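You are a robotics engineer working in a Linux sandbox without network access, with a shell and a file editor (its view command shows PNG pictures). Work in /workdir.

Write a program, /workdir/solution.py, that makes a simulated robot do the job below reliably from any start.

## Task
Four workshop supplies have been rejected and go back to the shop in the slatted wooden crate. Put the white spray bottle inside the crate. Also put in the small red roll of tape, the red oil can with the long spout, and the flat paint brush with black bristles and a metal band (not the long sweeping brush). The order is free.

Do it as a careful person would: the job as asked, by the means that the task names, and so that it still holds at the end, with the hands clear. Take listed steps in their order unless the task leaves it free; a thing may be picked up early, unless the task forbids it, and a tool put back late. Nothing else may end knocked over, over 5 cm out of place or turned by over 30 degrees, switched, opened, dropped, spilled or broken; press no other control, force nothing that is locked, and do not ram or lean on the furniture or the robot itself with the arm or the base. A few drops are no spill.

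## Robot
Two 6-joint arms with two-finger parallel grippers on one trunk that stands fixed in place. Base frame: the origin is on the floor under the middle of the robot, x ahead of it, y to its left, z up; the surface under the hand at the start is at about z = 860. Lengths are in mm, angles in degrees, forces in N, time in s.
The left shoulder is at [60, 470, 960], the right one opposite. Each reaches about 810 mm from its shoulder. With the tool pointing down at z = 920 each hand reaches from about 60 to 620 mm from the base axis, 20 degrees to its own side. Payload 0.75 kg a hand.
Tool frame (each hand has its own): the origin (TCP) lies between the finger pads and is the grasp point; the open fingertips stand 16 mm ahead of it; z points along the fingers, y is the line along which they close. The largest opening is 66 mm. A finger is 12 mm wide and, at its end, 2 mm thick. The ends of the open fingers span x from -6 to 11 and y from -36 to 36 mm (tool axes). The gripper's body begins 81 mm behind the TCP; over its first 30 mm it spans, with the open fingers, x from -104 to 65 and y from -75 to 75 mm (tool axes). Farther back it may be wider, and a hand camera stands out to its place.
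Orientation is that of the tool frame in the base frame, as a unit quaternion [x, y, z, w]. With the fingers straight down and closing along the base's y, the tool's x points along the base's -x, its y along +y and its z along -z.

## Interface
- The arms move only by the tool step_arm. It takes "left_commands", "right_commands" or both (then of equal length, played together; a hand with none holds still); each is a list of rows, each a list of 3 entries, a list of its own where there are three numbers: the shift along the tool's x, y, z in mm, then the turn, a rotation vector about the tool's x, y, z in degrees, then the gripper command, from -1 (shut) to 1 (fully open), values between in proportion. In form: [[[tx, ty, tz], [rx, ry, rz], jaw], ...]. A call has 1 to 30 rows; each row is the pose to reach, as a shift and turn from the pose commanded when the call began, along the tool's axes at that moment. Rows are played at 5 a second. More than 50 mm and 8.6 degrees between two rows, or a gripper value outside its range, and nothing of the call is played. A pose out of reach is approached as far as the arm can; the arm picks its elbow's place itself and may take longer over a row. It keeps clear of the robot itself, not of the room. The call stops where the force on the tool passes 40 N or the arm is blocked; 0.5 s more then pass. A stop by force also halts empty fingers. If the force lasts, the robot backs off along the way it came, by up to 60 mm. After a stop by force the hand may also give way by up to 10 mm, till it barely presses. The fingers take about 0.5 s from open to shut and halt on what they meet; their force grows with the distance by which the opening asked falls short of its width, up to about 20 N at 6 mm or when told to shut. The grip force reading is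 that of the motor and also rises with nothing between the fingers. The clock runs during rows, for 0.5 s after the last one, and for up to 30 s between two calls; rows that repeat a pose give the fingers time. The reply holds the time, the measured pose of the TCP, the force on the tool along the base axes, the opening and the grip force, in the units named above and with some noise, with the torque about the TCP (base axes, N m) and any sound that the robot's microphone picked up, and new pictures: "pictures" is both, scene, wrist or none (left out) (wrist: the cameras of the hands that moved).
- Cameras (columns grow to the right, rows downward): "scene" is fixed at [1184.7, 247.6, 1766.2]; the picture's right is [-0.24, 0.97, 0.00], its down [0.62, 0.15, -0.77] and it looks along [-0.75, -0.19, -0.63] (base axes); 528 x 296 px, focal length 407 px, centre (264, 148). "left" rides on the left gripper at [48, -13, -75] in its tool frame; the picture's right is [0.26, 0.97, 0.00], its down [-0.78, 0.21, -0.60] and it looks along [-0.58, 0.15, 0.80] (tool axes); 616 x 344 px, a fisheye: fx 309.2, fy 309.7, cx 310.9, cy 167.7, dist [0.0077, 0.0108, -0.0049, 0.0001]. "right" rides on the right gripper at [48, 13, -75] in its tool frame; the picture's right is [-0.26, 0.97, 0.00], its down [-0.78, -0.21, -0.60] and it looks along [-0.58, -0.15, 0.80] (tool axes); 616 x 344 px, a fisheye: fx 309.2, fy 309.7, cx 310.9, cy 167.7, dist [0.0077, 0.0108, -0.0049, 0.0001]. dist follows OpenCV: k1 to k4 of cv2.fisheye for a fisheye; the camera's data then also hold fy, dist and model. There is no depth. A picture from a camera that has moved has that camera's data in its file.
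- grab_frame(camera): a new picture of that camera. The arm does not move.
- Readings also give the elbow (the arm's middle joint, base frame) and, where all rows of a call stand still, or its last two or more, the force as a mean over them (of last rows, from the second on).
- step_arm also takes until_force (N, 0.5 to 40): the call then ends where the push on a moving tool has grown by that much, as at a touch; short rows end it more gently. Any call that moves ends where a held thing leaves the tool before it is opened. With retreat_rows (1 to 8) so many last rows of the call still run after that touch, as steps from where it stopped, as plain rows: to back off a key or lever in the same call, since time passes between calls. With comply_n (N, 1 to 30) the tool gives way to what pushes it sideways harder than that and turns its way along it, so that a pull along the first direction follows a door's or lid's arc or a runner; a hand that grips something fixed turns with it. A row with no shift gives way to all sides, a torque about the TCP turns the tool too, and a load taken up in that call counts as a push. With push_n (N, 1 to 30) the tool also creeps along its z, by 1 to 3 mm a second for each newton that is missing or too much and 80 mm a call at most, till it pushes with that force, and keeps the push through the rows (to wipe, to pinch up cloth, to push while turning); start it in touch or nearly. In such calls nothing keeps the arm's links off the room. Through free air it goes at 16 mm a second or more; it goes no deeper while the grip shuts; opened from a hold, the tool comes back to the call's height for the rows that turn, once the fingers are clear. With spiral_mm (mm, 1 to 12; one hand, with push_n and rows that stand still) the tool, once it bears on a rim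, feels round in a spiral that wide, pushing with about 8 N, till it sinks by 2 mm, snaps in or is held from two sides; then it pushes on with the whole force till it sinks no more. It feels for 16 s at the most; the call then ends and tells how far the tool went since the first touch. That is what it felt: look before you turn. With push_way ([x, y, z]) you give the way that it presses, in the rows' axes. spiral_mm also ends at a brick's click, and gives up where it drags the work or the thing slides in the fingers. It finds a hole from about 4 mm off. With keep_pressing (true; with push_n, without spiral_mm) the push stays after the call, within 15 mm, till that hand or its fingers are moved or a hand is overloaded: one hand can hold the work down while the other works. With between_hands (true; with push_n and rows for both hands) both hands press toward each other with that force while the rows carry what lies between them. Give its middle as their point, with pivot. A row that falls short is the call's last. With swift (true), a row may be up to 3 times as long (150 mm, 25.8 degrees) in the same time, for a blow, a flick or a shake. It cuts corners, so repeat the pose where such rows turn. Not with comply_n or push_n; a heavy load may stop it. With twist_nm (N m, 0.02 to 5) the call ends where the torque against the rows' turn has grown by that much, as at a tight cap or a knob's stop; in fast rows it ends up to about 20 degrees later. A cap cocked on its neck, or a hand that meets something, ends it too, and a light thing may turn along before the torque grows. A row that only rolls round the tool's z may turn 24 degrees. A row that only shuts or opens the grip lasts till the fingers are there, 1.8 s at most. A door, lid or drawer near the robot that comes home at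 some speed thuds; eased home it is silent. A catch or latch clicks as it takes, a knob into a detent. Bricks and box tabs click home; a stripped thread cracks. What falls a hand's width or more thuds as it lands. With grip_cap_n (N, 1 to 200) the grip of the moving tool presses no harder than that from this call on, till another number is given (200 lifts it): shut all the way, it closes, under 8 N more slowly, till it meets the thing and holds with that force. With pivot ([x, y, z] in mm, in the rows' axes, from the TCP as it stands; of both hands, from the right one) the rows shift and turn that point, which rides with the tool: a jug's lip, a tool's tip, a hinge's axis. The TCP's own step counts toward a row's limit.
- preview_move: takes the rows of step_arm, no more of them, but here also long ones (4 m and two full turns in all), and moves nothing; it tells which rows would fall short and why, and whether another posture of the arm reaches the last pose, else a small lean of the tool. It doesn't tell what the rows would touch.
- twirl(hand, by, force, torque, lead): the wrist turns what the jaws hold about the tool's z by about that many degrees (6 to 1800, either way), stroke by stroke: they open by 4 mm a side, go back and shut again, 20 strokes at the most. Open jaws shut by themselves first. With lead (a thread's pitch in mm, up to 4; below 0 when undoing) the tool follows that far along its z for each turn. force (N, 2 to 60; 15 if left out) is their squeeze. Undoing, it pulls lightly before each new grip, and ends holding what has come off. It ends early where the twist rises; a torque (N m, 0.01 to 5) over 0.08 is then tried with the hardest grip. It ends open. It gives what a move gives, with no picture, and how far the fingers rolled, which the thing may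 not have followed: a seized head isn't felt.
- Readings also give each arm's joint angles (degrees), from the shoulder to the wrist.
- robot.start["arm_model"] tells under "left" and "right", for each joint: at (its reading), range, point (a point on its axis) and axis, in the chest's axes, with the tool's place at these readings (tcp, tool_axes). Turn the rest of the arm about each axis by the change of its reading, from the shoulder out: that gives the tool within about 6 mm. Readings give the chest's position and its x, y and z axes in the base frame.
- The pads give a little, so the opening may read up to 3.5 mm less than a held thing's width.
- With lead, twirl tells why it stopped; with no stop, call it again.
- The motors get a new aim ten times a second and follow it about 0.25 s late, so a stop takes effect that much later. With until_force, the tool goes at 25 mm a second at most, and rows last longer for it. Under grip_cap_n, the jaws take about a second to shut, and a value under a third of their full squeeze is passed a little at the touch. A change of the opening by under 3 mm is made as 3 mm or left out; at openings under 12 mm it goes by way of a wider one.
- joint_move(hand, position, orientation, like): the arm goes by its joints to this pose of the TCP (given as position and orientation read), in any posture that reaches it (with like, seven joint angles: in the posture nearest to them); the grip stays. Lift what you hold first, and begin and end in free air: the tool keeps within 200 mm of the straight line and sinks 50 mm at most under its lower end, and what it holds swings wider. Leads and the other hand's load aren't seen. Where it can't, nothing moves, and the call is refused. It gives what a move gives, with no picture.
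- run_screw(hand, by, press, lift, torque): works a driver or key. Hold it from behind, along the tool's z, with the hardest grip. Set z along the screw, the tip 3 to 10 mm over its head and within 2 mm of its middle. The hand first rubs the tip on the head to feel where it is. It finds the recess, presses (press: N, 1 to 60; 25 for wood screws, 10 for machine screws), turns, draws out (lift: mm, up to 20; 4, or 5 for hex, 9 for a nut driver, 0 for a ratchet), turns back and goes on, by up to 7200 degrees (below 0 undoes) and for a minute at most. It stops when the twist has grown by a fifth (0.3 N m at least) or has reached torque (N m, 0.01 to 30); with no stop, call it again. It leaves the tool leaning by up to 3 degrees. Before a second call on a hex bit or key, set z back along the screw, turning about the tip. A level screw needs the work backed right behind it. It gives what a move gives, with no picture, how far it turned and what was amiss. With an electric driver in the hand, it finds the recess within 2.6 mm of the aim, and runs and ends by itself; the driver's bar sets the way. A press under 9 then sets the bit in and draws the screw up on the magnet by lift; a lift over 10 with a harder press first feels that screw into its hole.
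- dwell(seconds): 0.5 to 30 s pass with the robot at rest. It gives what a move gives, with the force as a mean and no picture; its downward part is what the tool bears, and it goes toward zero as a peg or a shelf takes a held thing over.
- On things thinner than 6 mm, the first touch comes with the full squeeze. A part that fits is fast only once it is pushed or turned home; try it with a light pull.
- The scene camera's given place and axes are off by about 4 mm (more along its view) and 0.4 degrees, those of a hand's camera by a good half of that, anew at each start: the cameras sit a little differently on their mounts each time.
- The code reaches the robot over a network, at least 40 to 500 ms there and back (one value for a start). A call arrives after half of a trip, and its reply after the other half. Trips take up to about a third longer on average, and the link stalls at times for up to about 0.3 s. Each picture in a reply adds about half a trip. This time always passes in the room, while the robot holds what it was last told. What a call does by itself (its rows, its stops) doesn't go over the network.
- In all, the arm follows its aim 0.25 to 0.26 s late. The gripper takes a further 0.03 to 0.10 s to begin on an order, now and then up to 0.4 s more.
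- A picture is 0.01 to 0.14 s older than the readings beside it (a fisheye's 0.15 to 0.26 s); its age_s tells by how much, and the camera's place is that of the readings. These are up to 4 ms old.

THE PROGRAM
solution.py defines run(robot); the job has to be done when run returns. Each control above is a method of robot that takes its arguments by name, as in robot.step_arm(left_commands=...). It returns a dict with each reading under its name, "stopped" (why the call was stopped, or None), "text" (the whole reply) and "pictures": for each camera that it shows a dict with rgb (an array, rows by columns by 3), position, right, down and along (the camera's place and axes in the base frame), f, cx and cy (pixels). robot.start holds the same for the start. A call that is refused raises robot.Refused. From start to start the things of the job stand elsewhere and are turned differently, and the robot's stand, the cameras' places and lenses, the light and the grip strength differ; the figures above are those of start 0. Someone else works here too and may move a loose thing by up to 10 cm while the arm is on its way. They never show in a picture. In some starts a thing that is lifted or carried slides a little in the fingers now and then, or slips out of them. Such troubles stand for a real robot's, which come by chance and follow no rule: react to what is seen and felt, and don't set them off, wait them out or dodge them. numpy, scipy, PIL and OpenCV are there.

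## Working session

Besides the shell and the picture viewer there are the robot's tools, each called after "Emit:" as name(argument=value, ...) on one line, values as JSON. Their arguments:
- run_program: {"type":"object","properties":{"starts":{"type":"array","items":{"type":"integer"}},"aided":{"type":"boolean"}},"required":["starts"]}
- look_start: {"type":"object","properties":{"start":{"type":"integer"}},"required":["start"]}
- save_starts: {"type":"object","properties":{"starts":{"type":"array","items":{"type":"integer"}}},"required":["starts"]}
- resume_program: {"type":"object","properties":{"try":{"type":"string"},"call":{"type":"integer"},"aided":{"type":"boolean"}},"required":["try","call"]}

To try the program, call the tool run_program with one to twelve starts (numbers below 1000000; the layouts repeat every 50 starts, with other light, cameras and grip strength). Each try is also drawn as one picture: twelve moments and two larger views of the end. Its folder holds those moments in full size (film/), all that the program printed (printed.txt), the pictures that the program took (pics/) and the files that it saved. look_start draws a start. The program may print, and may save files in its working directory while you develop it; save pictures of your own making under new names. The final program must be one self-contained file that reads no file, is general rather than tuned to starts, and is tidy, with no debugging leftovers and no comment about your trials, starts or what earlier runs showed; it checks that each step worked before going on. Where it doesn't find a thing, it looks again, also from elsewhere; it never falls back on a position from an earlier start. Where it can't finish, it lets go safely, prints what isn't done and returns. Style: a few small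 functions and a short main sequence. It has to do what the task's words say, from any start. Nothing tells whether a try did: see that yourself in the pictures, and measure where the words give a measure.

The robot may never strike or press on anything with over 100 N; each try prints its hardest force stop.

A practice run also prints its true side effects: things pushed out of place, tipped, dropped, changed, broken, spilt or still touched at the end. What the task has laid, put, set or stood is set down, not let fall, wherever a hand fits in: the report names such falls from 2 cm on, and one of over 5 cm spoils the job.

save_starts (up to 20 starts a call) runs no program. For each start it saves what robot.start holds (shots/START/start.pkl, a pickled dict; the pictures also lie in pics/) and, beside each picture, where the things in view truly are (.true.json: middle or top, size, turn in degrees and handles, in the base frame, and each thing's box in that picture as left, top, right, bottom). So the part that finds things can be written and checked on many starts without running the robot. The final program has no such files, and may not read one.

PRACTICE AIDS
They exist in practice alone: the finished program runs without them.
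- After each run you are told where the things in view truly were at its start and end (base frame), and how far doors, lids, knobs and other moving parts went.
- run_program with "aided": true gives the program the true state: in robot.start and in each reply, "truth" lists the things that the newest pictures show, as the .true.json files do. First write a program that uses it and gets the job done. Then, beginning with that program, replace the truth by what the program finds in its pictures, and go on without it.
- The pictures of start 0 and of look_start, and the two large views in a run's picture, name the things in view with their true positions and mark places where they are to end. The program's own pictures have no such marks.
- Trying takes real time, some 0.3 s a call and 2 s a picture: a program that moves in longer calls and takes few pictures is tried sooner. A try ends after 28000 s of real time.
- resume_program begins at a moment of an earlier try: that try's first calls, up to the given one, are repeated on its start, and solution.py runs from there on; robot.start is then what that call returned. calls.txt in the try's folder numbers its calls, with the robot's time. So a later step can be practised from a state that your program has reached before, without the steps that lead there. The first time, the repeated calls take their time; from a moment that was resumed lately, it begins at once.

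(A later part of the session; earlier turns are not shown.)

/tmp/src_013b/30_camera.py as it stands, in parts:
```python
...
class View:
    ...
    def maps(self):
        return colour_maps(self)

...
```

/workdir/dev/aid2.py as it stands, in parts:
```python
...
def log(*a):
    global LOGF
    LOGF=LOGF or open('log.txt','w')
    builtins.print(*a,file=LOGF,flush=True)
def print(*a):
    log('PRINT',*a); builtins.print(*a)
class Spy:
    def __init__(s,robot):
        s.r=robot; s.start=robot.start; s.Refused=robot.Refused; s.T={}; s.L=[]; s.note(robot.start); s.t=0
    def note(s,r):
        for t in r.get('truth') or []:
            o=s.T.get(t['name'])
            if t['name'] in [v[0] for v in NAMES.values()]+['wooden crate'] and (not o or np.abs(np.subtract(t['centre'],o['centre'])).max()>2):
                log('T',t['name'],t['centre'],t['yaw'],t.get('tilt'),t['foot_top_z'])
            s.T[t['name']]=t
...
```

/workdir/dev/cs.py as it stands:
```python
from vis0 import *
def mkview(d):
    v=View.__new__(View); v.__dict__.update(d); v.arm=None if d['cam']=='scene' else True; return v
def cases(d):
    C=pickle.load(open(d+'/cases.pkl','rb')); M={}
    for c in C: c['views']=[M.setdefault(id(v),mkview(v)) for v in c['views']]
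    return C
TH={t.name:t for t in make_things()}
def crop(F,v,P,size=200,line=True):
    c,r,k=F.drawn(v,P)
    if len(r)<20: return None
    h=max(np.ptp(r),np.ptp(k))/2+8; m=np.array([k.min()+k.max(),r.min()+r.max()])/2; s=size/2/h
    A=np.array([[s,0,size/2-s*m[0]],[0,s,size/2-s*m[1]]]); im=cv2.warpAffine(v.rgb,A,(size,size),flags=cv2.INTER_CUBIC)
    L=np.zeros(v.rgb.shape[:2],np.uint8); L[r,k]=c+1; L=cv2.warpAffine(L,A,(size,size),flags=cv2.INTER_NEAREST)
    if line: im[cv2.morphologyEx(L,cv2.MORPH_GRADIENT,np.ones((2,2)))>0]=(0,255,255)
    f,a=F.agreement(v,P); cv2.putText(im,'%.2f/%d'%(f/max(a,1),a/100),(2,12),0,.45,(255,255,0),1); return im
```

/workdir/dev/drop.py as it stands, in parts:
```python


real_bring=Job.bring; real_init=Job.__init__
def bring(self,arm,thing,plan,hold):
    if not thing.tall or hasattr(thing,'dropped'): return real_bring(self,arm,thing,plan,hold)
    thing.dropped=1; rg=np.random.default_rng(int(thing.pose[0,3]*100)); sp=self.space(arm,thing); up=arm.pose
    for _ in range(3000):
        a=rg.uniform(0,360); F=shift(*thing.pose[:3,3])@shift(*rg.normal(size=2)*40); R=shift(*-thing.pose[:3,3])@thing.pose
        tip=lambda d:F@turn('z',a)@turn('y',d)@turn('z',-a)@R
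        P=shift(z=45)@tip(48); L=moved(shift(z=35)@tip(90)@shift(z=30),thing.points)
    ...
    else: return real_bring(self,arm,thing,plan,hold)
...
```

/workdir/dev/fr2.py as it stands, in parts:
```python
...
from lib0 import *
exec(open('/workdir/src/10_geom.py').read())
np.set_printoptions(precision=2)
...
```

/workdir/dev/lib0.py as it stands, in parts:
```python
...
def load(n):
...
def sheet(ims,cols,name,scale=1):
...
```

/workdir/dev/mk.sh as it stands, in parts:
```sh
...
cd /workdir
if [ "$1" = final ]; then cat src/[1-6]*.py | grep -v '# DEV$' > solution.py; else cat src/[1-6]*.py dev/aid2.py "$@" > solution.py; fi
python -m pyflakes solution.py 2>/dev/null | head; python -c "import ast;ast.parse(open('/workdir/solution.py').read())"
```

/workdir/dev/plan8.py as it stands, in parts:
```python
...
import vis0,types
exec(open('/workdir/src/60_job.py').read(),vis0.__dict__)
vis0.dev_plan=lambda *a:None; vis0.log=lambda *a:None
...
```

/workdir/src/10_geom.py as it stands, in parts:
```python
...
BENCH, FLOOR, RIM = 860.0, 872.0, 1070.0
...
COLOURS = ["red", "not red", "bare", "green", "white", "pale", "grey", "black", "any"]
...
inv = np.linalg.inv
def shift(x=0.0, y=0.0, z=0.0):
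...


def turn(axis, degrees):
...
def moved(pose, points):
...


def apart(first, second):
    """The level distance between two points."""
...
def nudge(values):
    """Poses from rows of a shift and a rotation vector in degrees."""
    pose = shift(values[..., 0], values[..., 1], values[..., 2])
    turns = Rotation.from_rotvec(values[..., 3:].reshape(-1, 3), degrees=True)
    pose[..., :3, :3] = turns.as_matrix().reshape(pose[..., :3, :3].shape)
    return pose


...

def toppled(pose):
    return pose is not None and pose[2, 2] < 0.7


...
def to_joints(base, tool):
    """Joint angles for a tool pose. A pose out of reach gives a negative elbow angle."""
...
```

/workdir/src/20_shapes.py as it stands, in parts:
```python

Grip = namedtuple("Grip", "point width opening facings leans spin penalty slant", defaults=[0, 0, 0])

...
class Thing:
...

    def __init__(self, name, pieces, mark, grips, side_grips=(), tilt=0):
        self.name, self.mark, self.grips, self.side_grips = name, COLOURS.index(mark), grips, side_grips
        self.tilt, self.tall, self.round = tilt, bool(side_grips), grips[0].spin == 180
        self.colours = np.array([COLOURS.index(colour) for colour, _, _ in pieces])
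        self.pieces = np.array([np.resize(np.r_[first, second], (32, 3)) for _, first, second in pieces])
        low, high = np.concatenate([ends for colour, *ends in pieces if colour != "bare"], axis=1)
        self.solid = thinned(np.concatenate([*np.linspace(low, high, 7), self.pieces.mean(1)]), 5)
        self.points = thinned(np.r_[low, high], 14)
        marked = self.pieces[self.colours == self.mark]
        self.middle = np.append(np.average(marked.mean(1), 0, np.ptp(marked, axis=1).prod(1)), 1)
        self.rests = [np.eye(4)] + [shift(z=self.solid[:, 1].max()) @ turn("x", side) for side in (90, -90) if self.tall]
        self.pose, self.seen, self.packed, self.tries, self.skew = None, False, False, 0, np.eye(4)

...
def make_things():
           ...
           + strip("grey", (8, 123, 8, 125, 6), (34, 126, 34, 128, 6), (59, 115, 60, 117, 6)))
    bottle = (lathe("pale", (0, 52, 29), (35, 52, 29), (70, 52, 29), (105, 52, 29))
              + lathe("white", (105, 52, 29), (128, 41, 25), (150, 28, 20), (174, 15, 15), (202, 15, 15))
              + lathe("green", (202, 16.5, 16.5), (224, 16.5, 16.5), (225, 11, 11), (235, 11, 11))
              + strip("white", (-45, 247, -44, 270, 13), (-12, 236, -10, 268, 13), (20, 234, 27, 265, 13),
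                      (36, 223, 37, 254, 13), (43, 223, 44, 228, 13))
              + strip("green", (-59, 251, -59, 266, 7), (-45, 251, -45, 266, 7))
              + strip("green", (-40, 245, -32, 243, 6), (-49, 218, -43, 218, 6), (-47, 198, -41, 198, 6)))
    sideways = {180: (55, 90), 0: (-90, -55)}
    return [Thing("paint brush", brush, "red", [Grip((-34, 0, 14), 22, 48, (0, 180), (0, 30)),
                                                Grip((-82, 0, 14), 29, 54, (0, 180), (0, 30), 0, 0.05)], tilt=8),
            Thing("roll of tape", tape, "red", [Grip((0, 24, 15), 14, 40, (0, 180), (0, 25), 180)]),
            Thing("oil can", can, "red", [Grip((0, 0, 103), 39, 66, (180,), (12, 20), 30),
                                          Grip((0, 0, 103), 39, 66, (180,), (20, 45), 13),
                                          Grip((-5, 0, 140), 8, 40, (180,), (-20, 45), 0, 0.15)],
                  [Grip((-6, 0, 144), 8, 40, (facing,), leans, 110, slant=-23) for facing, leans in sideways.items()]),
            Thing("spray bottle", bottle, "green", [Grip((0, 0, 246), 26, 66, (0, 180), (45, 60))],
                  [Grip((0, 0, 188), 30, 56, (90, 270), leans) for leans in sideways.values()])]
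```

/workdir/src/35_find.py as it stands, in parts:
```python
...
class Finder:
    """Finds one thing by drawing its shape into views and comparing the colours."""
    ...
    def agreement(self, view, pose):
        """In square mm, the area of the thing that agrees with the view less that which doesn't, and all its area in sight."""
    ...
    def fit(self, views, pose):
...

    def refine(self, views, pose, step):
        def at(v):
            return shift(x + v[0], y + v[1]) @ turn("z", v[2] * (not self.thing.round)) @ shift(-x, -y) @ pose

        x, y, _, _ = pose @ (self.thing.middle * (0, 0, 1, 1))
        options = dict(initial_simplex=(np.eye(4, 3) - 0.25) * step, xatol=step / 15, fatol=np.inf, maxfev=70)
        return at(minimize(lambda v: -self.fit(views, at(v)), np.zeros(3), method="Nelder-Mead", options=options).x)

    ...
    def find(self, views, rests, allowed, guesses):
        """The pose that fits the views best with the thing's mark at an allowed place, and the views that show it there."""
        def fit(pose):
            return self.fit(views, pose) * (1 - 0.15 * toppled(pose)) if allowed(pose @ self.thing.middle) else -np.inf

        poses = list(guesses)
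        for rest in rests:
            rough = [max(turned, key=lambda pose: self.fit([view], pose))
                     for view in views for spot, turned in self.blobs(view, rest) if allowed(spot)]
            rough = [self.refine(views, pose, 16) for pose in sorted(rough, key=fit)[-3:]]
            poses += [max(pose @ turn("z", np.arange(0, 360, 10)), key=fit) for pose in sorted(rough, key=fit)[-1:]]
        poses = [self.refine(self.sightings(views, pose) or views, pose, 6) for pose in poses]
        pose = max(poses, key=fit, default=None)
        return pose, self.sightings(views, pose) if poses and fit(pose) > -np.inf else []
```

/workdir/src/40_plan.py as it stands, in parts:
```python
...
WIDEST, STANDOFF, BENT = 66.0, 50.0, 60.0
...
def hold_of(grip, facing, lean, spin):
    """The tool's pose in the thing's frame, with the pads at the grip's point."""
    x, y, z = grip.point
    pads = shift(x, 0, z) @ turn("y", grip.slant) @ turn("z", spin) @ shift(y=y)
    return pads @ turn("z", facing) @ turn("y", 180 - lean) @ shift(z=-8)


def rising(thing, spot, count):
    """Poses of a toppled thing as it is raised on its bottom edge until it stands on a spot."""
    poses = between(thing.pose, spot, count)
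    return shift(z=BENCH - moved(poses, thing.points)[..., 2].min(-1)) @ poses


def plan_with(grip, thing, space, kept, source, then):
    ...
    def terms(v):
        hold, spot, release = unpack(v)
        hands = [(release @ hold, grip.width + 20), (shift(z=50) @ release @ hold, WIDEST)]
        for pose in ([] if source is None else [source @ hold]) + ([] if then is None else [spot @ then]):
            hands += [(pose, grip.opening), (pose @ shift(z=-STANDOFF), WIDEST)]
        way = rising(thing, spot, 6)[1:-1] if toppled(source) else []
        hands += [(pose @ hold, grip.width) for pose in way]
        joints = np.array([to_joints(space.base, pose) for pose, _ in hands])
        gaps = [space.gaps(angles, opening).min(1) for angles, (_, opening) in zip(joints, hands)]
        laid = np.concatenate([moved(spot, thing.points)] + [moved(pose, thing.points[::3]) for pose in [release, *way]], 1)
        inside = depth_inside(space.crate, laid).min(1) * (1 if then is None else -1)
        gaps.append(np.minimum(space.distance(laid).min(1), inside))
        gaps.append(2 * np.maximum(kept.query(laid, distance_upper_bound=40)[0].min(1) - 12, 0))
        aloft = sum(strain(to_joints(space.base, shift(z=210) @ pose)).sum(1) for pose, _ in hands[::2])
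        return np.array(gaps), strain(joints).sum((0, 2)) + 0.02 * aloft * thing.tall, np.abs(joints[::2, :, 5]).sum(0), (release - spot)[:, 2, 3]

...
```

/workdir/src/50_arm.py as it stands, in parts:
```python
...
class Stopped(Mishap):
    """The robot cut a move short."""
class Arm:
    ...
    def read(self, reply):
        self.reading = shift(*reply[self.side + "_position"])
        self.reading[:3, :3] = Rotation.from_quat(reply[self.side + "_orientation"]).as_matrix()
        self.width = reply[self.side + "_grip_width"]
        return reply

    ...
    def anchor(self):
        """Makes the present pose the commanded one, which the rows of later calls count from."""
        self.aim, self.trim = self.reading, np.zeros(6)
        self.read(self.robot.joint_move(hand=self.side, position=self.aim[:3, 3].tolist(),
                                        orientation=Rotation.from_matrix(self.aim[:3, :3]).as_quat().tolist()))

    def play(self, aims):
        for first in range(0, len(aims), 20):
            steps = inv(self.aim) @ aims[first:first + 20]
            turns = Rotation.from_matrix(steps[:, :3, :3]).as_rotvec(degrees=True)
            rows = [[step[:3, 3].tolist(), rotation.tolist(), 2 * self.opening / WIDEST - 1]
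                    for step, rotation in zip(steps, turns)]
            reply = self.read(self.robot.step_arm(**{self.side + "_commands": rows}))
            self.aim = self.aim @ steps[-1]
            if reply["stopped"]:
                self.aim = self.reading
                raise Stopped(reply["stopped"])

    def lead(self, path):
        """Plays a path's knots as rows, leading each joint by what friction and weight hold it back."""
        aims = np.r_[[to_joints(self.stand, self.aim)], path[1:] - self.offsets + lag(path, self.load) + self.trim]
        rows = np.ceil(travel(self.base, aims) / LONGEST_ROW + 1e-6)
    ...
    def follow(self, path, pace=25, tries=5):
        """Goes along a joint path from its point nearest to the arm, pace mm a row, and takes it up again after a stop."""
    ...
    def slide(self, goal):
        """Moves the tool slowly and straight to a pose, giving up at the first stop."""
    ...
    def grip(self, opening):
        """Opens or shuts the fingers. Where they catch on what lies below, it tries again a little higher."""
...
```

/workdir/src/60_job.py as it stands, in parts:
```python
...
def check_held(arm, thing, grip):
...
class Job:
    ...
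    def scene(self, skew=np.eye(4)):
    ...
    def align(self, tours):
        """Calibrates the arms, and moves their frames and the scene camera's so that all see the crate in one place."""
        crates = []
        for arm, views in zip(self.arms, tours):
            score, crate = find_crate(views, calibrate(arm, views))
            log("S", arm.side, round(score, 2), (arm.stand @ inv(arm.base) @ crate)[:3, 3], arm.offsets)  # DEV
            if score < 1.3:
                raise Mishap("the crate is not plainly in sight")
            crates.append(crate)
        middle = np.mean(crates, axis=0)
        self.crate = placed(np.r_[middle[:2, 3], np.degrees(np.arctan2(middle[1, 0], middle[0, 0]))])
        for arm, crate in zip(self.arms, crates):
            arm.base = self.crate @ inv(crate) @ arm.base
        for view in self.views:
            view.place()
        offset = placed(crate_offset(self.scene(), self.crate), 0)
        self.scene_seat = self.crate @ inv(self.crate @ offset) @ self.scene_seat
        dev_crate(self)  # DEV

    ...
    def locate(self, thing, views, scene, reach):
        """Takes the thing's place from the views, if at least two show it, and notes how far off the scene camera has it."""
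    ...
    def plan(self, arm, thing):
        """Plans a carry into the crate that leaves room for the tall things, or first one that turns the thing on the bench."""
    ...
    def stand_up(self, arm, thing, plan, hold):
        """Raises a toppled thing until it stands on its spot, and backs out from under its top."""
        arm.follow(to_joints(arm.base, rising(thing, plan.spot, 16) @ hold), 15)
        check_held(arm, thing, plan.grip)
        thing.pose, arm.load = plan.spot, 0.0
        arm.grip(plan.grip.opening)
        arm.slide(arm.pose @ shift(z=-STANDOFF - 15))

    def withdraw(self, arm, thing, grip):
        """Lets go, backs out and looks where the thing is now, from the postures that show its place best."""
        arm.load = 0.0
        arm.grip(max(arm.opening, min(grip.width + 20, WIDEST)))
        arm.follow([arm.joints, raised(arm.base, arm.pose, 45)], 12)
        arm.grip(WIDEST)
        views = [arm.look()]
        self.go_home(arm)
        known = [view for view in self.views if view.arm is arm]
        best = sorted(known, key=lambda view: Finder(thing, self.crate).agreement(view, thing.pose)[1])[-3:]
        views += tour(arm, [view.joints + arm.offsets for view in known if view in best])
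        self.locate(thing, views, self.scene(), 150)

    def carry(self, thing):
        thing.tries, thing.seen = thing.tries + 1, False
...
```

```bash
cd /workdir && python - <<'E'
import pickle,numpy as np,glob,re,collections
s,L=pickle.load(open('runs/015_start9/log.pkl','rb'))
print(L[215][2]['text'][:900]); print([k for k in L[215][2].keys()])
for i,(n,kw,r) in enumerate(L):
    if 165<=i<207 and n=='step_arm' and 'right_commands' in kw: print(i+1,len(kw['right_commands']),r['right_position'],np.delete(r['right_joint angles'],2).tolist(),r['stopped'] or '',[l[:190] for l in r['text'].split('\n') if 'short' in l or 'reach' in l])
C=collections.Counter()
for f in sorted(glob.glob('runs/01[0-5]_*/log.pkl')):
    s,L=pickle.load(open(f,'rb'))
    for i,(n,kw,r) in enumerate(L):
        for l in r['text'].split('\n'):
            if not re.match(r'(time|left_|right_|chest|picture|truth)',l): C[(re.sub(r'-?[\d.]+','#',l)[:150])]+=1
            if 'out of reach' in l and '015_start9' not in f: print(f[5:16],i+1,l[:200])
for k,v in C.most_common(30): print(v,k)
E
```

```text
time: 447.6
left_position: [309.5, 469.2, 1202.4]
left_orientation: [-0.007, 1.0, -0.004, 0.024]
left_force: [0.5, -0.5, 0.3]
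left_moment: [0.0, -0.02, 0.02]
left_grip_width: 65.9
left_finger_force: 0.1
left_joint angles: [-0.2, -16.3, 0.0, 79.0, 0.5, 114.5, 0.8]
left_elbow: [32.9, 469.9, 1265.0]
right_position: [462.5, -406.4, 918.2]
right_orientation: [0.716, 0.551, -0.279, -0.325]
right_force: [5.9, 0.8, 2.3]
right_moment: [-0.15, -0.36, -0.07]
right_grip_width: 65.9
right_finger_force: 0.0
right_joint angles: [3.3, 48.2, 0.0, 55.4, 14.4, 125.2, 111.0]
right_elbow: [323.0, -454.8, 1114.7]
right hand out of reach, approached as far as the arm can: row 5 (row 5: joint 5 at its end (1 is at the shoulder); short by 10.0 mm and 6.0 degrees)
right joints allow a turn about the tool's z of: [60.0, -280.0]
chest position: [-0.1, 0.1, 959.9]
chest axes: [[1.0, 0.0, 0.0], [0.0, 1.0, 0.0], [0.0,
['stopped', 'text', 'time', 'left_position', 'left_orientation', 'left_force', 'left_moment', 'left_grip_width', 'left_finger_force', 'left_joint angles', 'left_elbow', 'right_position', 'right_orientation', 'right_force', 'right_moment', 'right_grip_width', 'right_finger_force', 'right_joint angles', 'right_elbow', 'right hand out of reach, approached as far as the arm can', "right joints allow a turn about the tool's z of", 'chest position', 'chest axes', 'truth', 'pictures']
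177 14 [335.6, -306.4, 1202.8] [59.1, -26.3, 105.2, -51.5, 77.2, 68.7]  []
181 6 [316.6, -270.0, 1142.3] [66.5, -24.3, 114.8, -54.1, 73.7, 77.9]  []
185 4 [345.4, -270.6, 1120.4] [60.1, -21.6, 116.8, -54.2, 66.0, 77.6]  []
186 3 [358.1, -270.6, 1112.0] [57.6, -20.1, 117.2, -54.5, 62.9, 77.7]  []
187 3 [359.1, -270.2, 1110.8] [57.5, -20.1, 117.4, -54.8, 62.5, 77.9]  []
189 5 [358.3, -269.5, 1151.0] [57.4, -20.1, 109.2, -50.7, 67.9, 70.3]  []
190 20 [351.3, -399.5, 1077.5] [-0.6, -41.3, 137.4, 36.5, 38.2, -3.8]  []
191 5 [350.8, -428.4, 1061.8] [-18.4, -37.8, 140.6, 58.9, 50.3, -26.2]  []
192 3 [350.7, -429.0, 1060.9] [-18.6, -37.8, 140.6, 58.8, 50.3, -26.2]  ["right hand out of reach, approached as far as the arm can: row 1 (row 1: the arm can't take that pose from this posture; short by 0.0 mm and 3.0 degrees)"]
194 3 [350.7, -429.1, 1060.8] [-18.6, -37.8, 140.6, 58.8, 50.3, -26.2]  []
195 5 [349.9, -428.0, 1107.3] [-17.5, -39.5, 132.1, 50.8, 55.2, -15.3]  []
196 3 [349.8, -428.0, 1107.9] [-17.3, -39.6, 131.9, 50.4, 55.2, -14.8]  []
199 13 [292.9, -468.9, 1203.0] [2.8, -16.5, 79.1, -3.3, 119.1, 1.8]  []
200 2 [300.1, -466.3, 1202.6] [2.5, -16.2, 78.9, -2.2, 117.4, 0.0]  []
203 18 [235.7, -541.6, 1277.0] [1.4, -36.2, 83.2, -23.1, 104.9, -115.1]  []
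206 10 [447.0, -556.7, 1202.7] [-11.7, 13.1, 44.1, -2.2, 117.5, -106.3]  []
010_start25 293 left hand out of reach, approached as far as the arm can: row 6 (row 6: joint 6 at its end (1 is at the shoulder); short by 3.0 mm and 2.0 degrees)
013_start22 383 left hand out of reach, approached as far as the arm can: row 3 (row 3: joint 5 at its end (1 is at the shoulder); short by 4.0 mm and 0.0 degrees)
014_start3/ 90 left hand out of reach, approached as far as the arm can: row 4 (row 4: joint 5 at its end (1 is at the shoulder); short by 7.0 mm and 0.0 degrees)
2751 taken
1985 left joints allow a turn about the tool's z of: [#, #]
1759 right joints allow a turn about the tool's z of: [#, #]
1191 stops so far: #, the hardest at # N
14 stopped in row # (left hand): the force on the tool passed its limit at # N (the readings are from after the stop); the commanded pose is now the meas
13 stopped in row # (right hand): the force on the tool passed its limit at # N (the readings are from after the stop); the commanded pose is now the mea
10 heard: thud
8 stopped in row # (right hand): the held thing left the tool; the commanded pose is now the measured one
6 right hand out of reach, approached as far as the arm can: row # (row #: joint # at its end (# is at the shoulder); short by # mm and # degrees)
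4 stopped in row # (left hand): the held thing left the tool; the commanded pose is now the measured one
3 left hand out of reach, approached as far as the arm can: row # (row #: joint # at its end (# is at the shoulder); short by # mm and # degrees)
1 right hand out of reach, approached as far as the arm can: row # (row #: the arm can't take that pose from this posture; short by # mm and # degrees)
```

```bash
cd /workdir && grep -n -A40 'spot \[ 299.8' runs/015_start10/log.txt | cut -c1-170 | tail -28; python - <<'E'
import pickle,cv2,numpy as np,sys
sys.path.insert(0,'dev'); from lib0 import sheet
ims=[]
for run,calls in (('015_start10',range(300,330)),('015_start7',range(247,260))):
    s,L=pickle.load(open(f'runs/{run}/log.pkl','rb'))
    for i in calls:
        n,kw,r=L[i-1]
        if n=='grab_frame':
            im=r['pictures'][kw['camera']]['rgb'].copy(); 
            if kw['camera']=='scene': im=cv2.resize(im[40:296,0:300],None,fx=1.34,fy=1.34)
            cv2.putText(im,f'{run[-2:]} #{i}',(4,16),0,.6,(255,255,0),2); ims.append(cv2.resize(im,(400,260)))
sheet(ims,4,'l2')
E
```

```text
334-   #327 step_arm right 3 t 633.9 p [ 354.6 -570.5  891.8] f [-3.5  0.4  6.2] w 28.7 28.6  
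335-   #328 grab_frame {'camera': 'scene'}
336-C [-0.1  0.2 -0. ] [0.79, 0.79]
337-   #329 step_arm right 20 t 639.1 p [ 336.4 -509.4 1013.6] f [ 3.3 -0.9  2. ] w 28.7 28.4  
338-T spray bottle [351.0, -471.0, 979.0] -172.0 43 [850.0, 1108.0]
339-   #330 step_arm right 16 t 642.9 p [ 291.6 -391.7 1046. ] f [ 7.3  5.9 15.1] w 28.7 28.2  
340-T spray bottle [305.0, -377.0, 998.0] -145.0 5 [858.0, 1137.0]
341-   #331 step_arm right 3 t 644.4 p [ 288.4 -393.3 1041.4] f [2.3 3.3 6.6] w 55.9 1.1  
342-T spray bottle [309.0, -371.0, 996.0] -145.0 2 [859.0, 1132.0]
343-   #332 step_arm right 7 t 646.5 p [ 249.9 -342.5 1037.2] f [ -1.6 -11.2   0.9] w 55.9 0.5  
344-T spray bottle [277.0, -330.0, 995.0] -144.0 21 [857.0, 1133.0]
345-   #333 step_arm right 3 t 647.8 p [ 249.6 -341.8 1037. ] f [ -1.3 -10.2   1.8] w 55.8 0.1  
346-T spray bottle [274.0, -324.0, 993.0] -144.0 24 [857.0, 1130.0]
347-   #334 step_arm right 5 t 649.5 p [ 250.7 -340.2 1076.2] f [  0.1   0.9 -12.1] w 55.9 0.4  
348-T spray bottle [264.0, -306.0, 997.0] -152.0 4 [859.0, 1136.0]
349-   #335 step_arm right 3 t 650.8 p [ 250.9 -340.5 1079.2] f [  1.    0.3 -10.7] w 66.0 0.4  
350-T spray bottle [268.0, -305.0, 996.0] -152.0 2 [859.0, 1133.0]
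351-   #337 grab_frame {'camera': 'right'}
352-gaps [21, 21, 21]
353-   #338 step_arm right 20 t 657.8 p [ 263.6 -389.  1201.9] f [ 0.   1.  -8.3] w 66.0 0.0  
354-T spray bottle [415.0, -443.0, 893.0] -143.0 88 [858.0, 928.0]
355-T insulating tape [449.0, -513.0, 869.0] -5.0 0 [860.0, 879.0]
356-   #339 step_arm right 9 t 660.3 p [ 297.1 -458.  1203. ] f [-1.   0.7  7.6] w 66.0 0.1  
357-   #340 step_arm right 18 t 664.7 p [ 236.3 -545.4 1270.5] f [ 5.2 -2.2 11.2] w 66.0 0.0  
358-   #342 grab_frame {'camera': 'right'}
359-   #343 step_arm right 20 t 671.0 p [ 314.2 -214.6 1245.3] f [ -7.4 -10.6 -16.8] w 66.0 0.0  
360-   #344 step_arm right 2 t 672.1 p [ 297.8 -178.3 1237.5] f [ -8.3 -12.  -14.4] w 66.0 0.0  
361-   #346 grab_frame {'camera': 'right'}
```

View /workdir/view/l2.png

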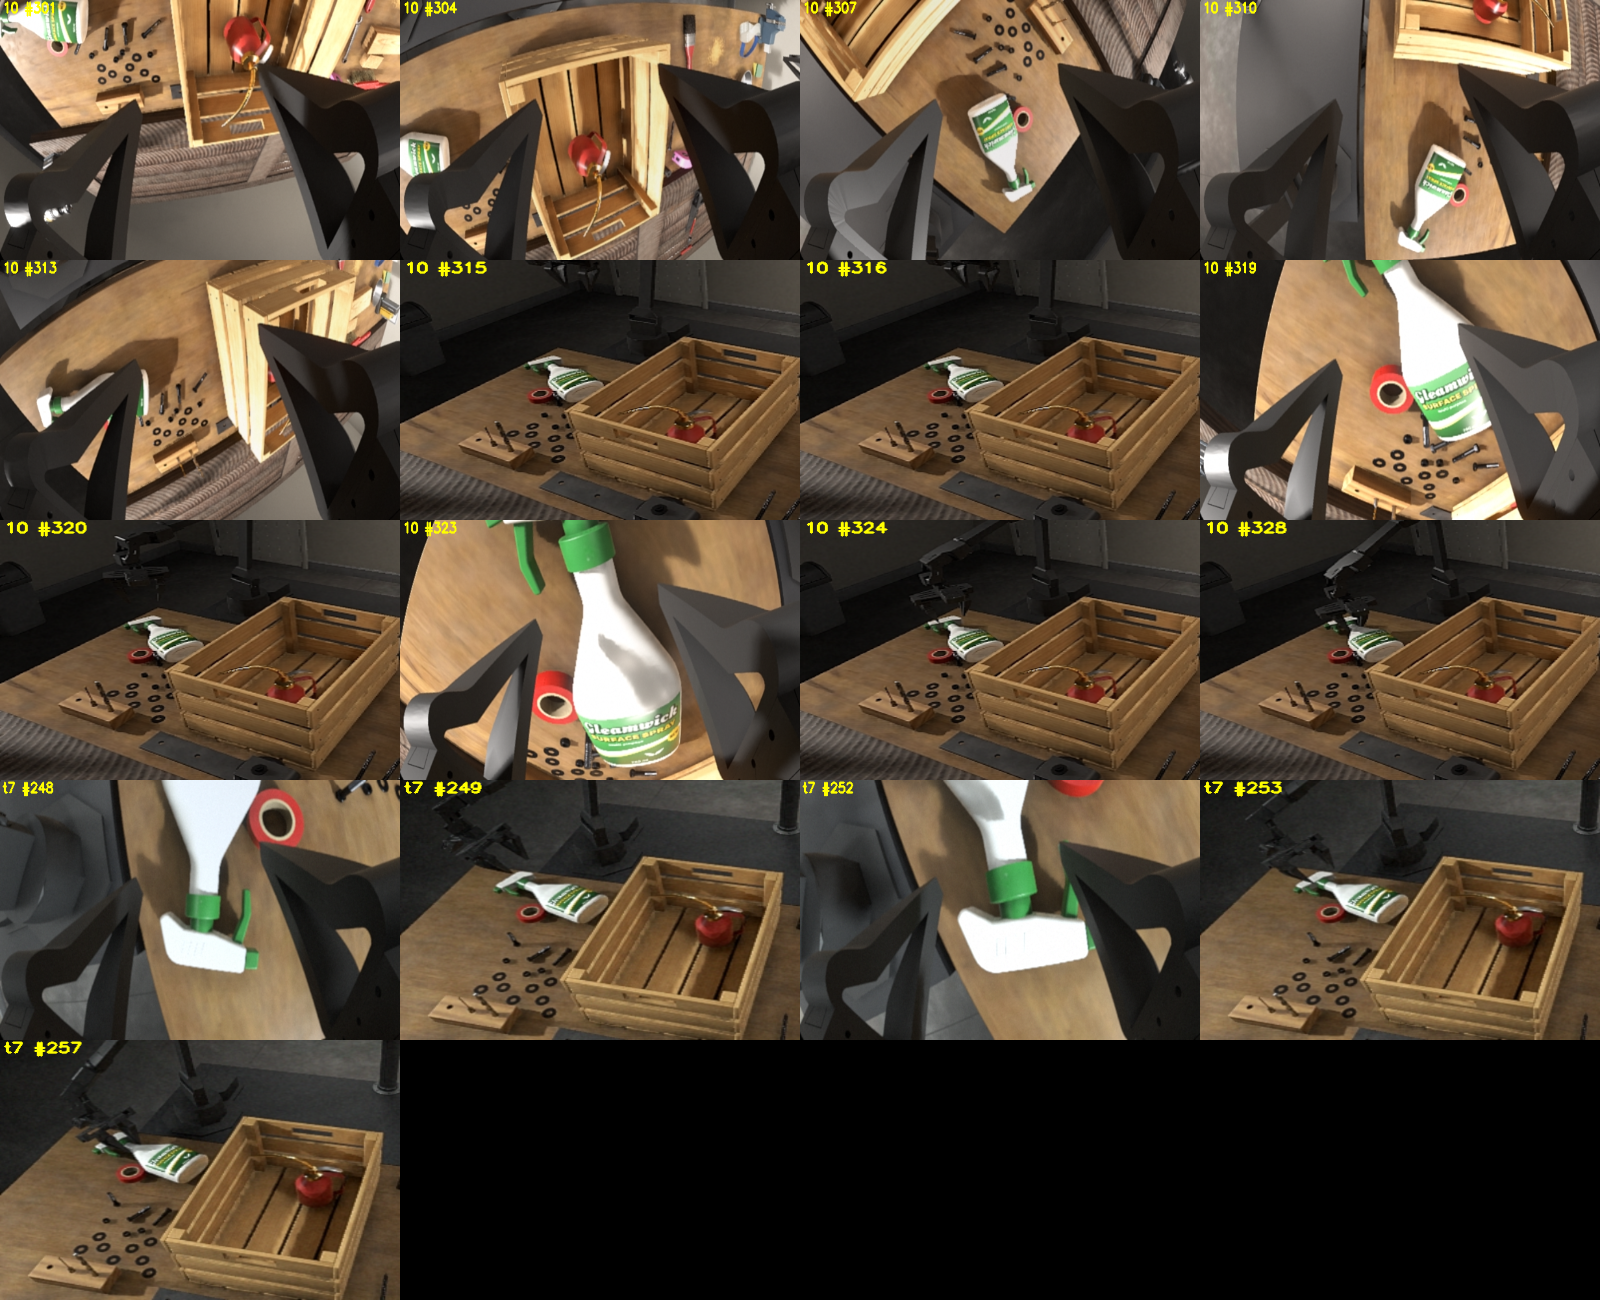

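```bash
cd /workdir && python - <<'E'
def sub(f,a,b,n=1):
    s=open(f).read(); assert s.count(a)>=1,(f,a); open(f,'w').write(s.replace(a,b) if n==0 else s.replace(a,b,n))
g='src/10_geom.py'
s=open(g).read(); i=s.index('    turns = Rotation.from_rotvec(values'); k=s.index('def toppled')
open(g,'w').write(s[:i]+'''    pose[..., :3, :3] = Rotation.from_rotvec(values[..., 3:], degrees=True).as_matrix()
    return pose


def between(start, goal, count):
    """Poses that shift and turn evenly from one pose to another."""
    step = inv(start) @ goal
    return start @ nudge(np.linspace(0, np.r_[step[:3, 3], Rotation.from_matrix(step[:3, :3]).as_rotvec(degrees=True)], count))


def heading(pose):
    return np.degrees(np.arctan2(pose[..., 1, 0], pose[..., 0, 0]))


'''+s[k:])
s='src/20_shapes.py'
sub(s,'penalty slant", defaults=[0, 0, 0])','penalty slant depth", defaults=[0, 0, 0, 8])')
sub(s,'side_grips=(), tilt=0):','side_grips=(), rolls=(), tilt=0):')
sub(s,'''@ turn("x", side) for side in (90, -90) if self.tall]''','''@ turn("x", 90) @ turn("z", roll) for roll in rolls]''')
sub(s,'sideways = {180: (55, 90), 0: (-90, -55)}','sideways = {180: (65, 90), 0: (-90, -65)}')
sub(s,'110, slant=-23) for facing, leans in sideways.items()]),','110, slant=-23, depth=4)\n                   for facing, leans in sideways.items()], rolls=(0, 60, 120, 180)),')
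sub(s,'[Grip((0, 0, 188), 30, 56, (90, 270), leans) for leans in sideways.values()])]','[Grip((0, 0, 184), 30, 56, (90, 270), leans, depth=2) for leans in sideways.values()], rolls=(0, 180))]')
f='src/35_find.py'
sub(f,'''    def refine(self, views, pose, step):
        def at(v):
            return shift(x + v[0], y + v[1]) @ turn("z", v[2] * (not self.thing.round)) @ shift(-x, -y) @ pose

        x, y, _, _ = pose @ (self.thing.middle * (0, 0, 1, 1))
''','''    def swung(self, pose, degrees):
        """The pose turned about the upright through the thing's axis, half way along it."""
        x, y, _, _ = pose @ (0, 0, self.thing.solid[:, 2].mean(), 1)
        return shift(x, y) @ turn("z", degrees) @ shift(-x, -y) @ pose

    def refine(self, views, pose, step):
        def at(v):
            return shift(v[0], v[1]) @ self.swung(pose, v[2] * (not self.thing.round))

''')
sub(f,'''            rough = [self.refine(views, pose, 16) for pose in sorted(rough, key=fit)[-3:]]
            poses += [max(pose @ turn("z", np.arange(0, 360, 10)), key=fit) for pose in sorted(rough, key=fit)[-1:]]
''','''            rough = [self.refine(views, pose, 16) for pose in sorted(rough, key=fit)[-3:]]
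            for best in sorted(rough, key=fit)[-1:]:
                poses += [max(self.swung(best, side + np.arange(-90, 90, 10)), key=fit) for side in (0, 180)]
''')
p='src/40_plan.py'
sub(p,'shift(z=-8)\n','shift(z=-grip.depth)\n')
sub(p,'''    """Poses of a toppled thing as it is raised on its bottom edge until it stands on a spot."""
    poses = between(thing.pose, spot, count)
    return shift(z=BENCH - moved(poses, thing.points)[..., 2].min(-1)) @ poses
''','''    """Poses of a toppled thing as it is raised on its bottom edge until it hangs upright just above a spot."""
    yaw, tilt, roll = Rotation.from_matrix(thing.pose[:3, :3]).as_euler("ZXZ", degrees=True)
    swing, way = (heading(spot) - yaw - roll + 180) % 360 - 180, spot - thing.pose
    for share in np.linspace(0, 1, count):
        pose = shift(*(thing.pose + share ** 2 * way).T[3, :2]) @ turn("z", yaw + share * swing)
        pose = pose @ turn("x", (1 - share) * tilt) @ turn("z", roll)
        yield shift(z=BENCH + 16 * share - moved(pose, thing.points[thing.points[:, 2] < 5])[..., 2].min(-1)) @ pose
''')
sub(p,'way = rising(thing, spot, 6)[1:-1] if','way = list(rising(thing, spot, 6))[1:-1] if')
a='src/50_arm.py'
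sub(a,'''        self.width = reply[self.side + "_grip_width"]
''','''        self.width, self.angles = reply[self.side + "_grip_width"], list(reply[self.side + "_joint angles"])
''')
sub(a,'''position=self.aim[:3, 3].tolist(),
''','''position=self.aim[:3, 3].tolist(), like=self.angles,
''')
sub(a,'''            reply = self.read(self.robot.step_arm(**{self.side + "_commands": rows}))
''','''            try:
                reply = self.read(self.robot.step_arm(**{self.side + "_commands": rows}))
            except self.robot.Refused as refusal:
                raise Stopped(refusal) from refusal
''')
sub(a,'''                raise Stopped(reply["stopped"])
''','''                raise Stopped(reply["stopped"])
            if "out of reach" in reply["text"]:
                with suppress(self.robot.Refused):
                    self.anchor()
''')
j='src/60_job.py'
sub(j,'''        arm.follow(to_joints(arm.base, rising(thing, plan.spot, 16) @ hold), 15)
        check_held(arm, thing, plan.grip)
        thing.pose, arm.load = plan.spot, 0.0
        arm.grip(plan.grip.opening)
''','''        arm.follow(to_joints(arm.base, np.array(list(rising(thing, plan.spot, 16))) @ hold), 15)
        check_held(arm, thing, plan.grip)
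        arm.slide(plan.spot @ hold)
        thing.pose, arm.load = plan.spot, 0.0
        arm.grip(min(plan.grip.opening + 10, WIDEST))
''')
sub(j,'''        self.locate(thing, views, self.scene(), 150)
''','''        self.locate(thing, views, self.scene(), 150)
        thing.seen &= thing.packed or not toppled(thing.pose)
''')
sub(j,'np.degrees(np.arctan2(middle[1, 0], middle[0, 0]))','heading(middle)')
sub('dev/aid2.py',"s.L=[]; s.note(robot.start); s.t=0","""s.L=[]; s.note(robot.start); s.t=0
        if len(s.start.get('pictures') or {})<3:
            s.start=dict(robot.dwell(seconds=.5)); s.start['pictures']={c:robot.grab_frame(camera=c)['pictures'][c] for c in ('left','right')}""")
sub('dev/drop.py','tip(48)','tip(48 if "bottle" in thing.name else 65)')
E
cd dev; for n in 7 9; do OMP_NUM_THREADS=1 python replay.py ../runs/015_start$n | tail -1; done > /tmp/a0 & for n in 8 10; do OMP_NUM_THREADS=1 python replay.py ../runs/015_start$n | tail -1; done; wait; cat /tmp/a0
cat > l5.py <<'E'
from cs import *
for d in sys.argv[1:]:
  for c in cases(d):
    if c['name'] not in ('oil can','spray bottle') or c['tag']!='locate' or c['tilt'].get(c['name'],0)<60: continue
    t=TH[c['name']]; F=Finder(t,c['crate']); t0=time.time()
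    marks=[P@TH[n].middle for n,P in c['true'].items() if n!=t.name]
    al=lambda s:100<s[0]<690 and abs(s[1])<850 and all(apart(s,m)>42 for m in marks)
    P,S=F.find(c['views'],t.rests,al,[])
    print(d[-11:],c['call'],len(c['views']),c['name'][-3:],'true',c['true'][t.name][:2,3].round(),round(yaw(c['true'][t.name])),'found',(P@(0,0,135 if 'tle' in t.name else 93,1))[:2].round(),round(yaw(P)),(100*P[:3,2]).round(),'x_z %.1f'%P[2,0],'fit %.0f/%d'%(F.fit(c['views'],P)/100,len(S)),'%.0fs'%(time.time()-t0),flush=True)
E
(OMP_NUM_THREADS=1 python l5.py ../runs/015_start{7,8} ../runs/014_start3 > /tmp/a0 & OMP_NUM_THREADS=1 python l5.py ../runs/015_start{9,10} ../runs/013_start12 ../runs/014_start2 > /tmp/a1; wait; cat /tmp/a0 /tmp/a1)
```

```text
/workdir/runs/015_start8 32
/workdir/runs/015_start10 29
/workdir/runs/015_start7 26
/workdir/runs/015_start9 19
/015_start7 175 5 tle true [ 312. -483.] 164 found [ 311. -488.] 163 [-29. -96.   0.] x_z 0.0 fit 290/5 5s
/015_start7 245 23 tle true [ 312. -484.] 164 found [ 312. -487.] 162 [-30. -95.   0.] x_z 0.0 fit 552/8 17s
/015_start7 276 5 tle true [ 326. -486.] 175 found [ 326. -490.] 175 [  -9. -100.    0.] x_z 0.0 fit 416/5 4s
/015_start8 176 5 tle true [ 318. -556.] 161 found [ 317. -561.] 161 [-33. -94.   0.] x_z 0.0 fit 132/3 2s
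/015_start8 202 5 tle true [ 318. -556.] 161 found [ 319. -560.] 159 [-35. -94.   0.] x_z 0.0 fit 301/5 3s
/015_start8 231 5 tle true [ 300. -551.] 158 found [ 303. -554.] 156 [-40. -92.   0.] x_z 0.0 fit 279/4 3s
/015_start8 262 5 tle true [ 279. -538.] 152 found [ 280. -541.] 151 [-48. -88.   0.] x_z 0.0 fit 286/4 3s
/015_start8 292 5 tle true [ 235. -509.] 132 found [ 237. -512.] 130 [-76. -65.   0.] x_z 0.0 fit 196/5 3s
/015_start8 362 23 tle true [ 236. -509.] 132 found [ 237. -513.] 130 [-76. -65.   0.] x_z 0.0 fit 419/8 14s
/015_start8 394 5 tle true [ 264. -532.] 157 found [ 266. -534.] 156 [-40. -91.   0.] x_z 0.0 fit 272/3 4s
/014_start3 176 5 tle true [ 655. -220.] 115 found [328. 157.] 99 [  0.   0. 100.] x_z 0.0 fit 29/1 2s
/014_start3 246 23 tle true [ 656. -218.] 115 found [542. 854.] 18 [ 31. -95.   0.] x_z 0.0 fit 122/2 18s
/014_start3 316 23 tle true [ 655. -219.] 115 found [462. -75.] 75 [-97.  26.   0.] x_z 0.0 fit 148/6 21s
/014_start3 388 23 tle true [ 656. -218.] 115 found [481. 842.] 53 [ 80. -60.   0.] x_z 0.0 fit 136/1 16s
/015_start9 106 5 can true [364. 307.] -113 found [361. 308.] -111 [-93.  36.   0.] x_z 0.0 fit 316/4 3s
/015_start9 210 5 tle true [ 367. -415.] 170 found [ 365. -419.] 171 [-16. -99.   0.] x_z 0.0 fit 251/4 3s
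/015_start9 238 5 tle true [ 367. -415.] 170 found [ 365. -418.] 170 [-17. -99.   0.] x_z 0.0 fit 300/5 3s
015_start10 176 5 tle true [ 373. -525.] 155 found [ 372. -531.] 154 [-44. -90.   0.] x_z 0.0 fit 180/2 3s
015_start10 246 23 tle true [ 371. -526.] 155 found [ 371. -532.] 154 [-43. -90.   0.] x_z 0.0 fit 483/7 16s
015_start10 316 23 tle true [ 372. -526.] 155 found [ 372. -534.] 154 [-44. -90.   0.] x_z 0.0 fit 666/12 13s
015_start10 351 5 tle true [ 410. -453.] -144 found [ 392. -499.] -25 [43. 90.  0.] x_z 0.0 fit 93/2 3s
015_start10 383 5 tle true [ 428. -442.] -139 found [ 454. -462.] 34 [-55.  83.   0.] x_z 0.0 fit 168/0 3s
015_start10 406 5 tle true [ 428. -442.] -139 found [ 451. -461.] 33 [-55.  84.   0.] x_z 0.0 fit 165/0 3s
013_start12 244 5 tle true [ 354. -412.] -179 found [ 357. -416.] -179 [   1. -100.    0.] x_z 0.0 fit 208/4 2s
013_start12 314 23 tle true [ 354. -412.] -179 found [ 358. -416.] -179 [   2. -100.    0.] x_z 0.0 fit 589/9 14s
013_start12 384 23 tle true [ 355. -412.] -179 found [ 358. -416.] -179 [   1. -100.    0.] x_z 0.0 fit 761/12 16s
013_start12 456 23 tle true [ 355. -412.] -179 found [ 358. -415.] -179 [   1. -100.    0.] x_z 0.0 fit 603/8 14s
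013_start12 526 23 tle true [ 355. -412.] -179 found [ 358. -415.] -179 [   2. -100.    0.] x_z 0.0 fit 598/8 16s
/014_start2 107 5 can true [635. 219.] 90 found [640. 214.] 88 [100.  -4.   0.] x_z 0.0 fit 322/4 3s
/014_start2 177 23 can true [635. 219.] 90 found [641. 219.] 91 [100.   1.   0.] x_z 0.0 fit 786/12 13s
/014_start2 247 23 can true [635. 219.] 90 found [642. 218.] 90 [100.  -1.   0.] x_z 0.0 fit 490/8 12s
/014_start2 319 23 can true [636. 220.] 90 found [642. 218.] 89 [100.  -2.   0.] x_z 0.0 fit 717/10 13s
/014_start2 353 5 tle true [ 215. -182.] -90 found [ 221. -170.] -117 [-89.  45.   0.] x_z 0.0 fit 64/2 2s
/014_start2 423 23 tle true [ 216. -182.] -93 found [ 215. -177.] -109 [-95.  32.   0.] x_z 0.0 fit 108/4 12s
/014_start2 423 23 can true [633. 221.] 91 found [642. 218.] 89 [100.  -1.   0.] x_z 0.0 fit 686/11 12s
/014_start2 493 23 tle true [ 217. -182.] -97 found [ 219. -171.] -119 [-87.  49.   0.] x_z 0.0 fit 142/1 12s
/014_start2 493 23 can true [633. 219.] 91 found [641. 217.] 90 [100.  -1.   0.] x_z 0.0 fit 654/11 11s
/014_start2 565 23 tle true [ 217. -181.] -102 found [540. 797.] 14 [ 23. -97.   0.] x_z 0.0 fit 77/0 13s
/014_start2 565 23 can true [633. 220.] 91 found [641. 217.] 90 [100.  -1.   0.] x_z 0.0 fit 548/8 11s
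```

```bash
cd /workdir/dev && cat > l6.py <<'E'
from cs import *
ims=[]
for d,call in (('014_start3',316),('015_start10',383)):
  for c in cases('../runs/'+d):
    if c['name']=='spray bottle' and c['call']==call:
        t=TH[c['name']]; F=Finder(t,c['crate'])
        marks=[P@TH[n].middle for n,P in c['true'].items() if n!=t.name]
        al=lambda s:100<s[0]<690 and abs(s[1])<850 and all(apart(s,m)>42 for m in marks)
        P,S=F.find(c['views'],t.rests,al,[])
        V=sorted(c['views'],key=lambda v:-F.agreement(v,P)[0])[:5]
        ims+=[crop(F,v,P,240) for v in V]
        import copy
        for v in V:
            w=copy.copy(v); w.rgb=np.uint8(np.dstack([v.maps[COLOURS.index(k)] for k in ('red','green','white')]).astype(float).clip(0,1)*255); ims.append(crop(F,w,P,240,False))
sheet([i if i is not None else np.zeros((240,240,3),np.uint8) for i in ims],5,'l1')
E
OMP_NUM_THREADS=1 python l6.py
```

```text
(no output)
```

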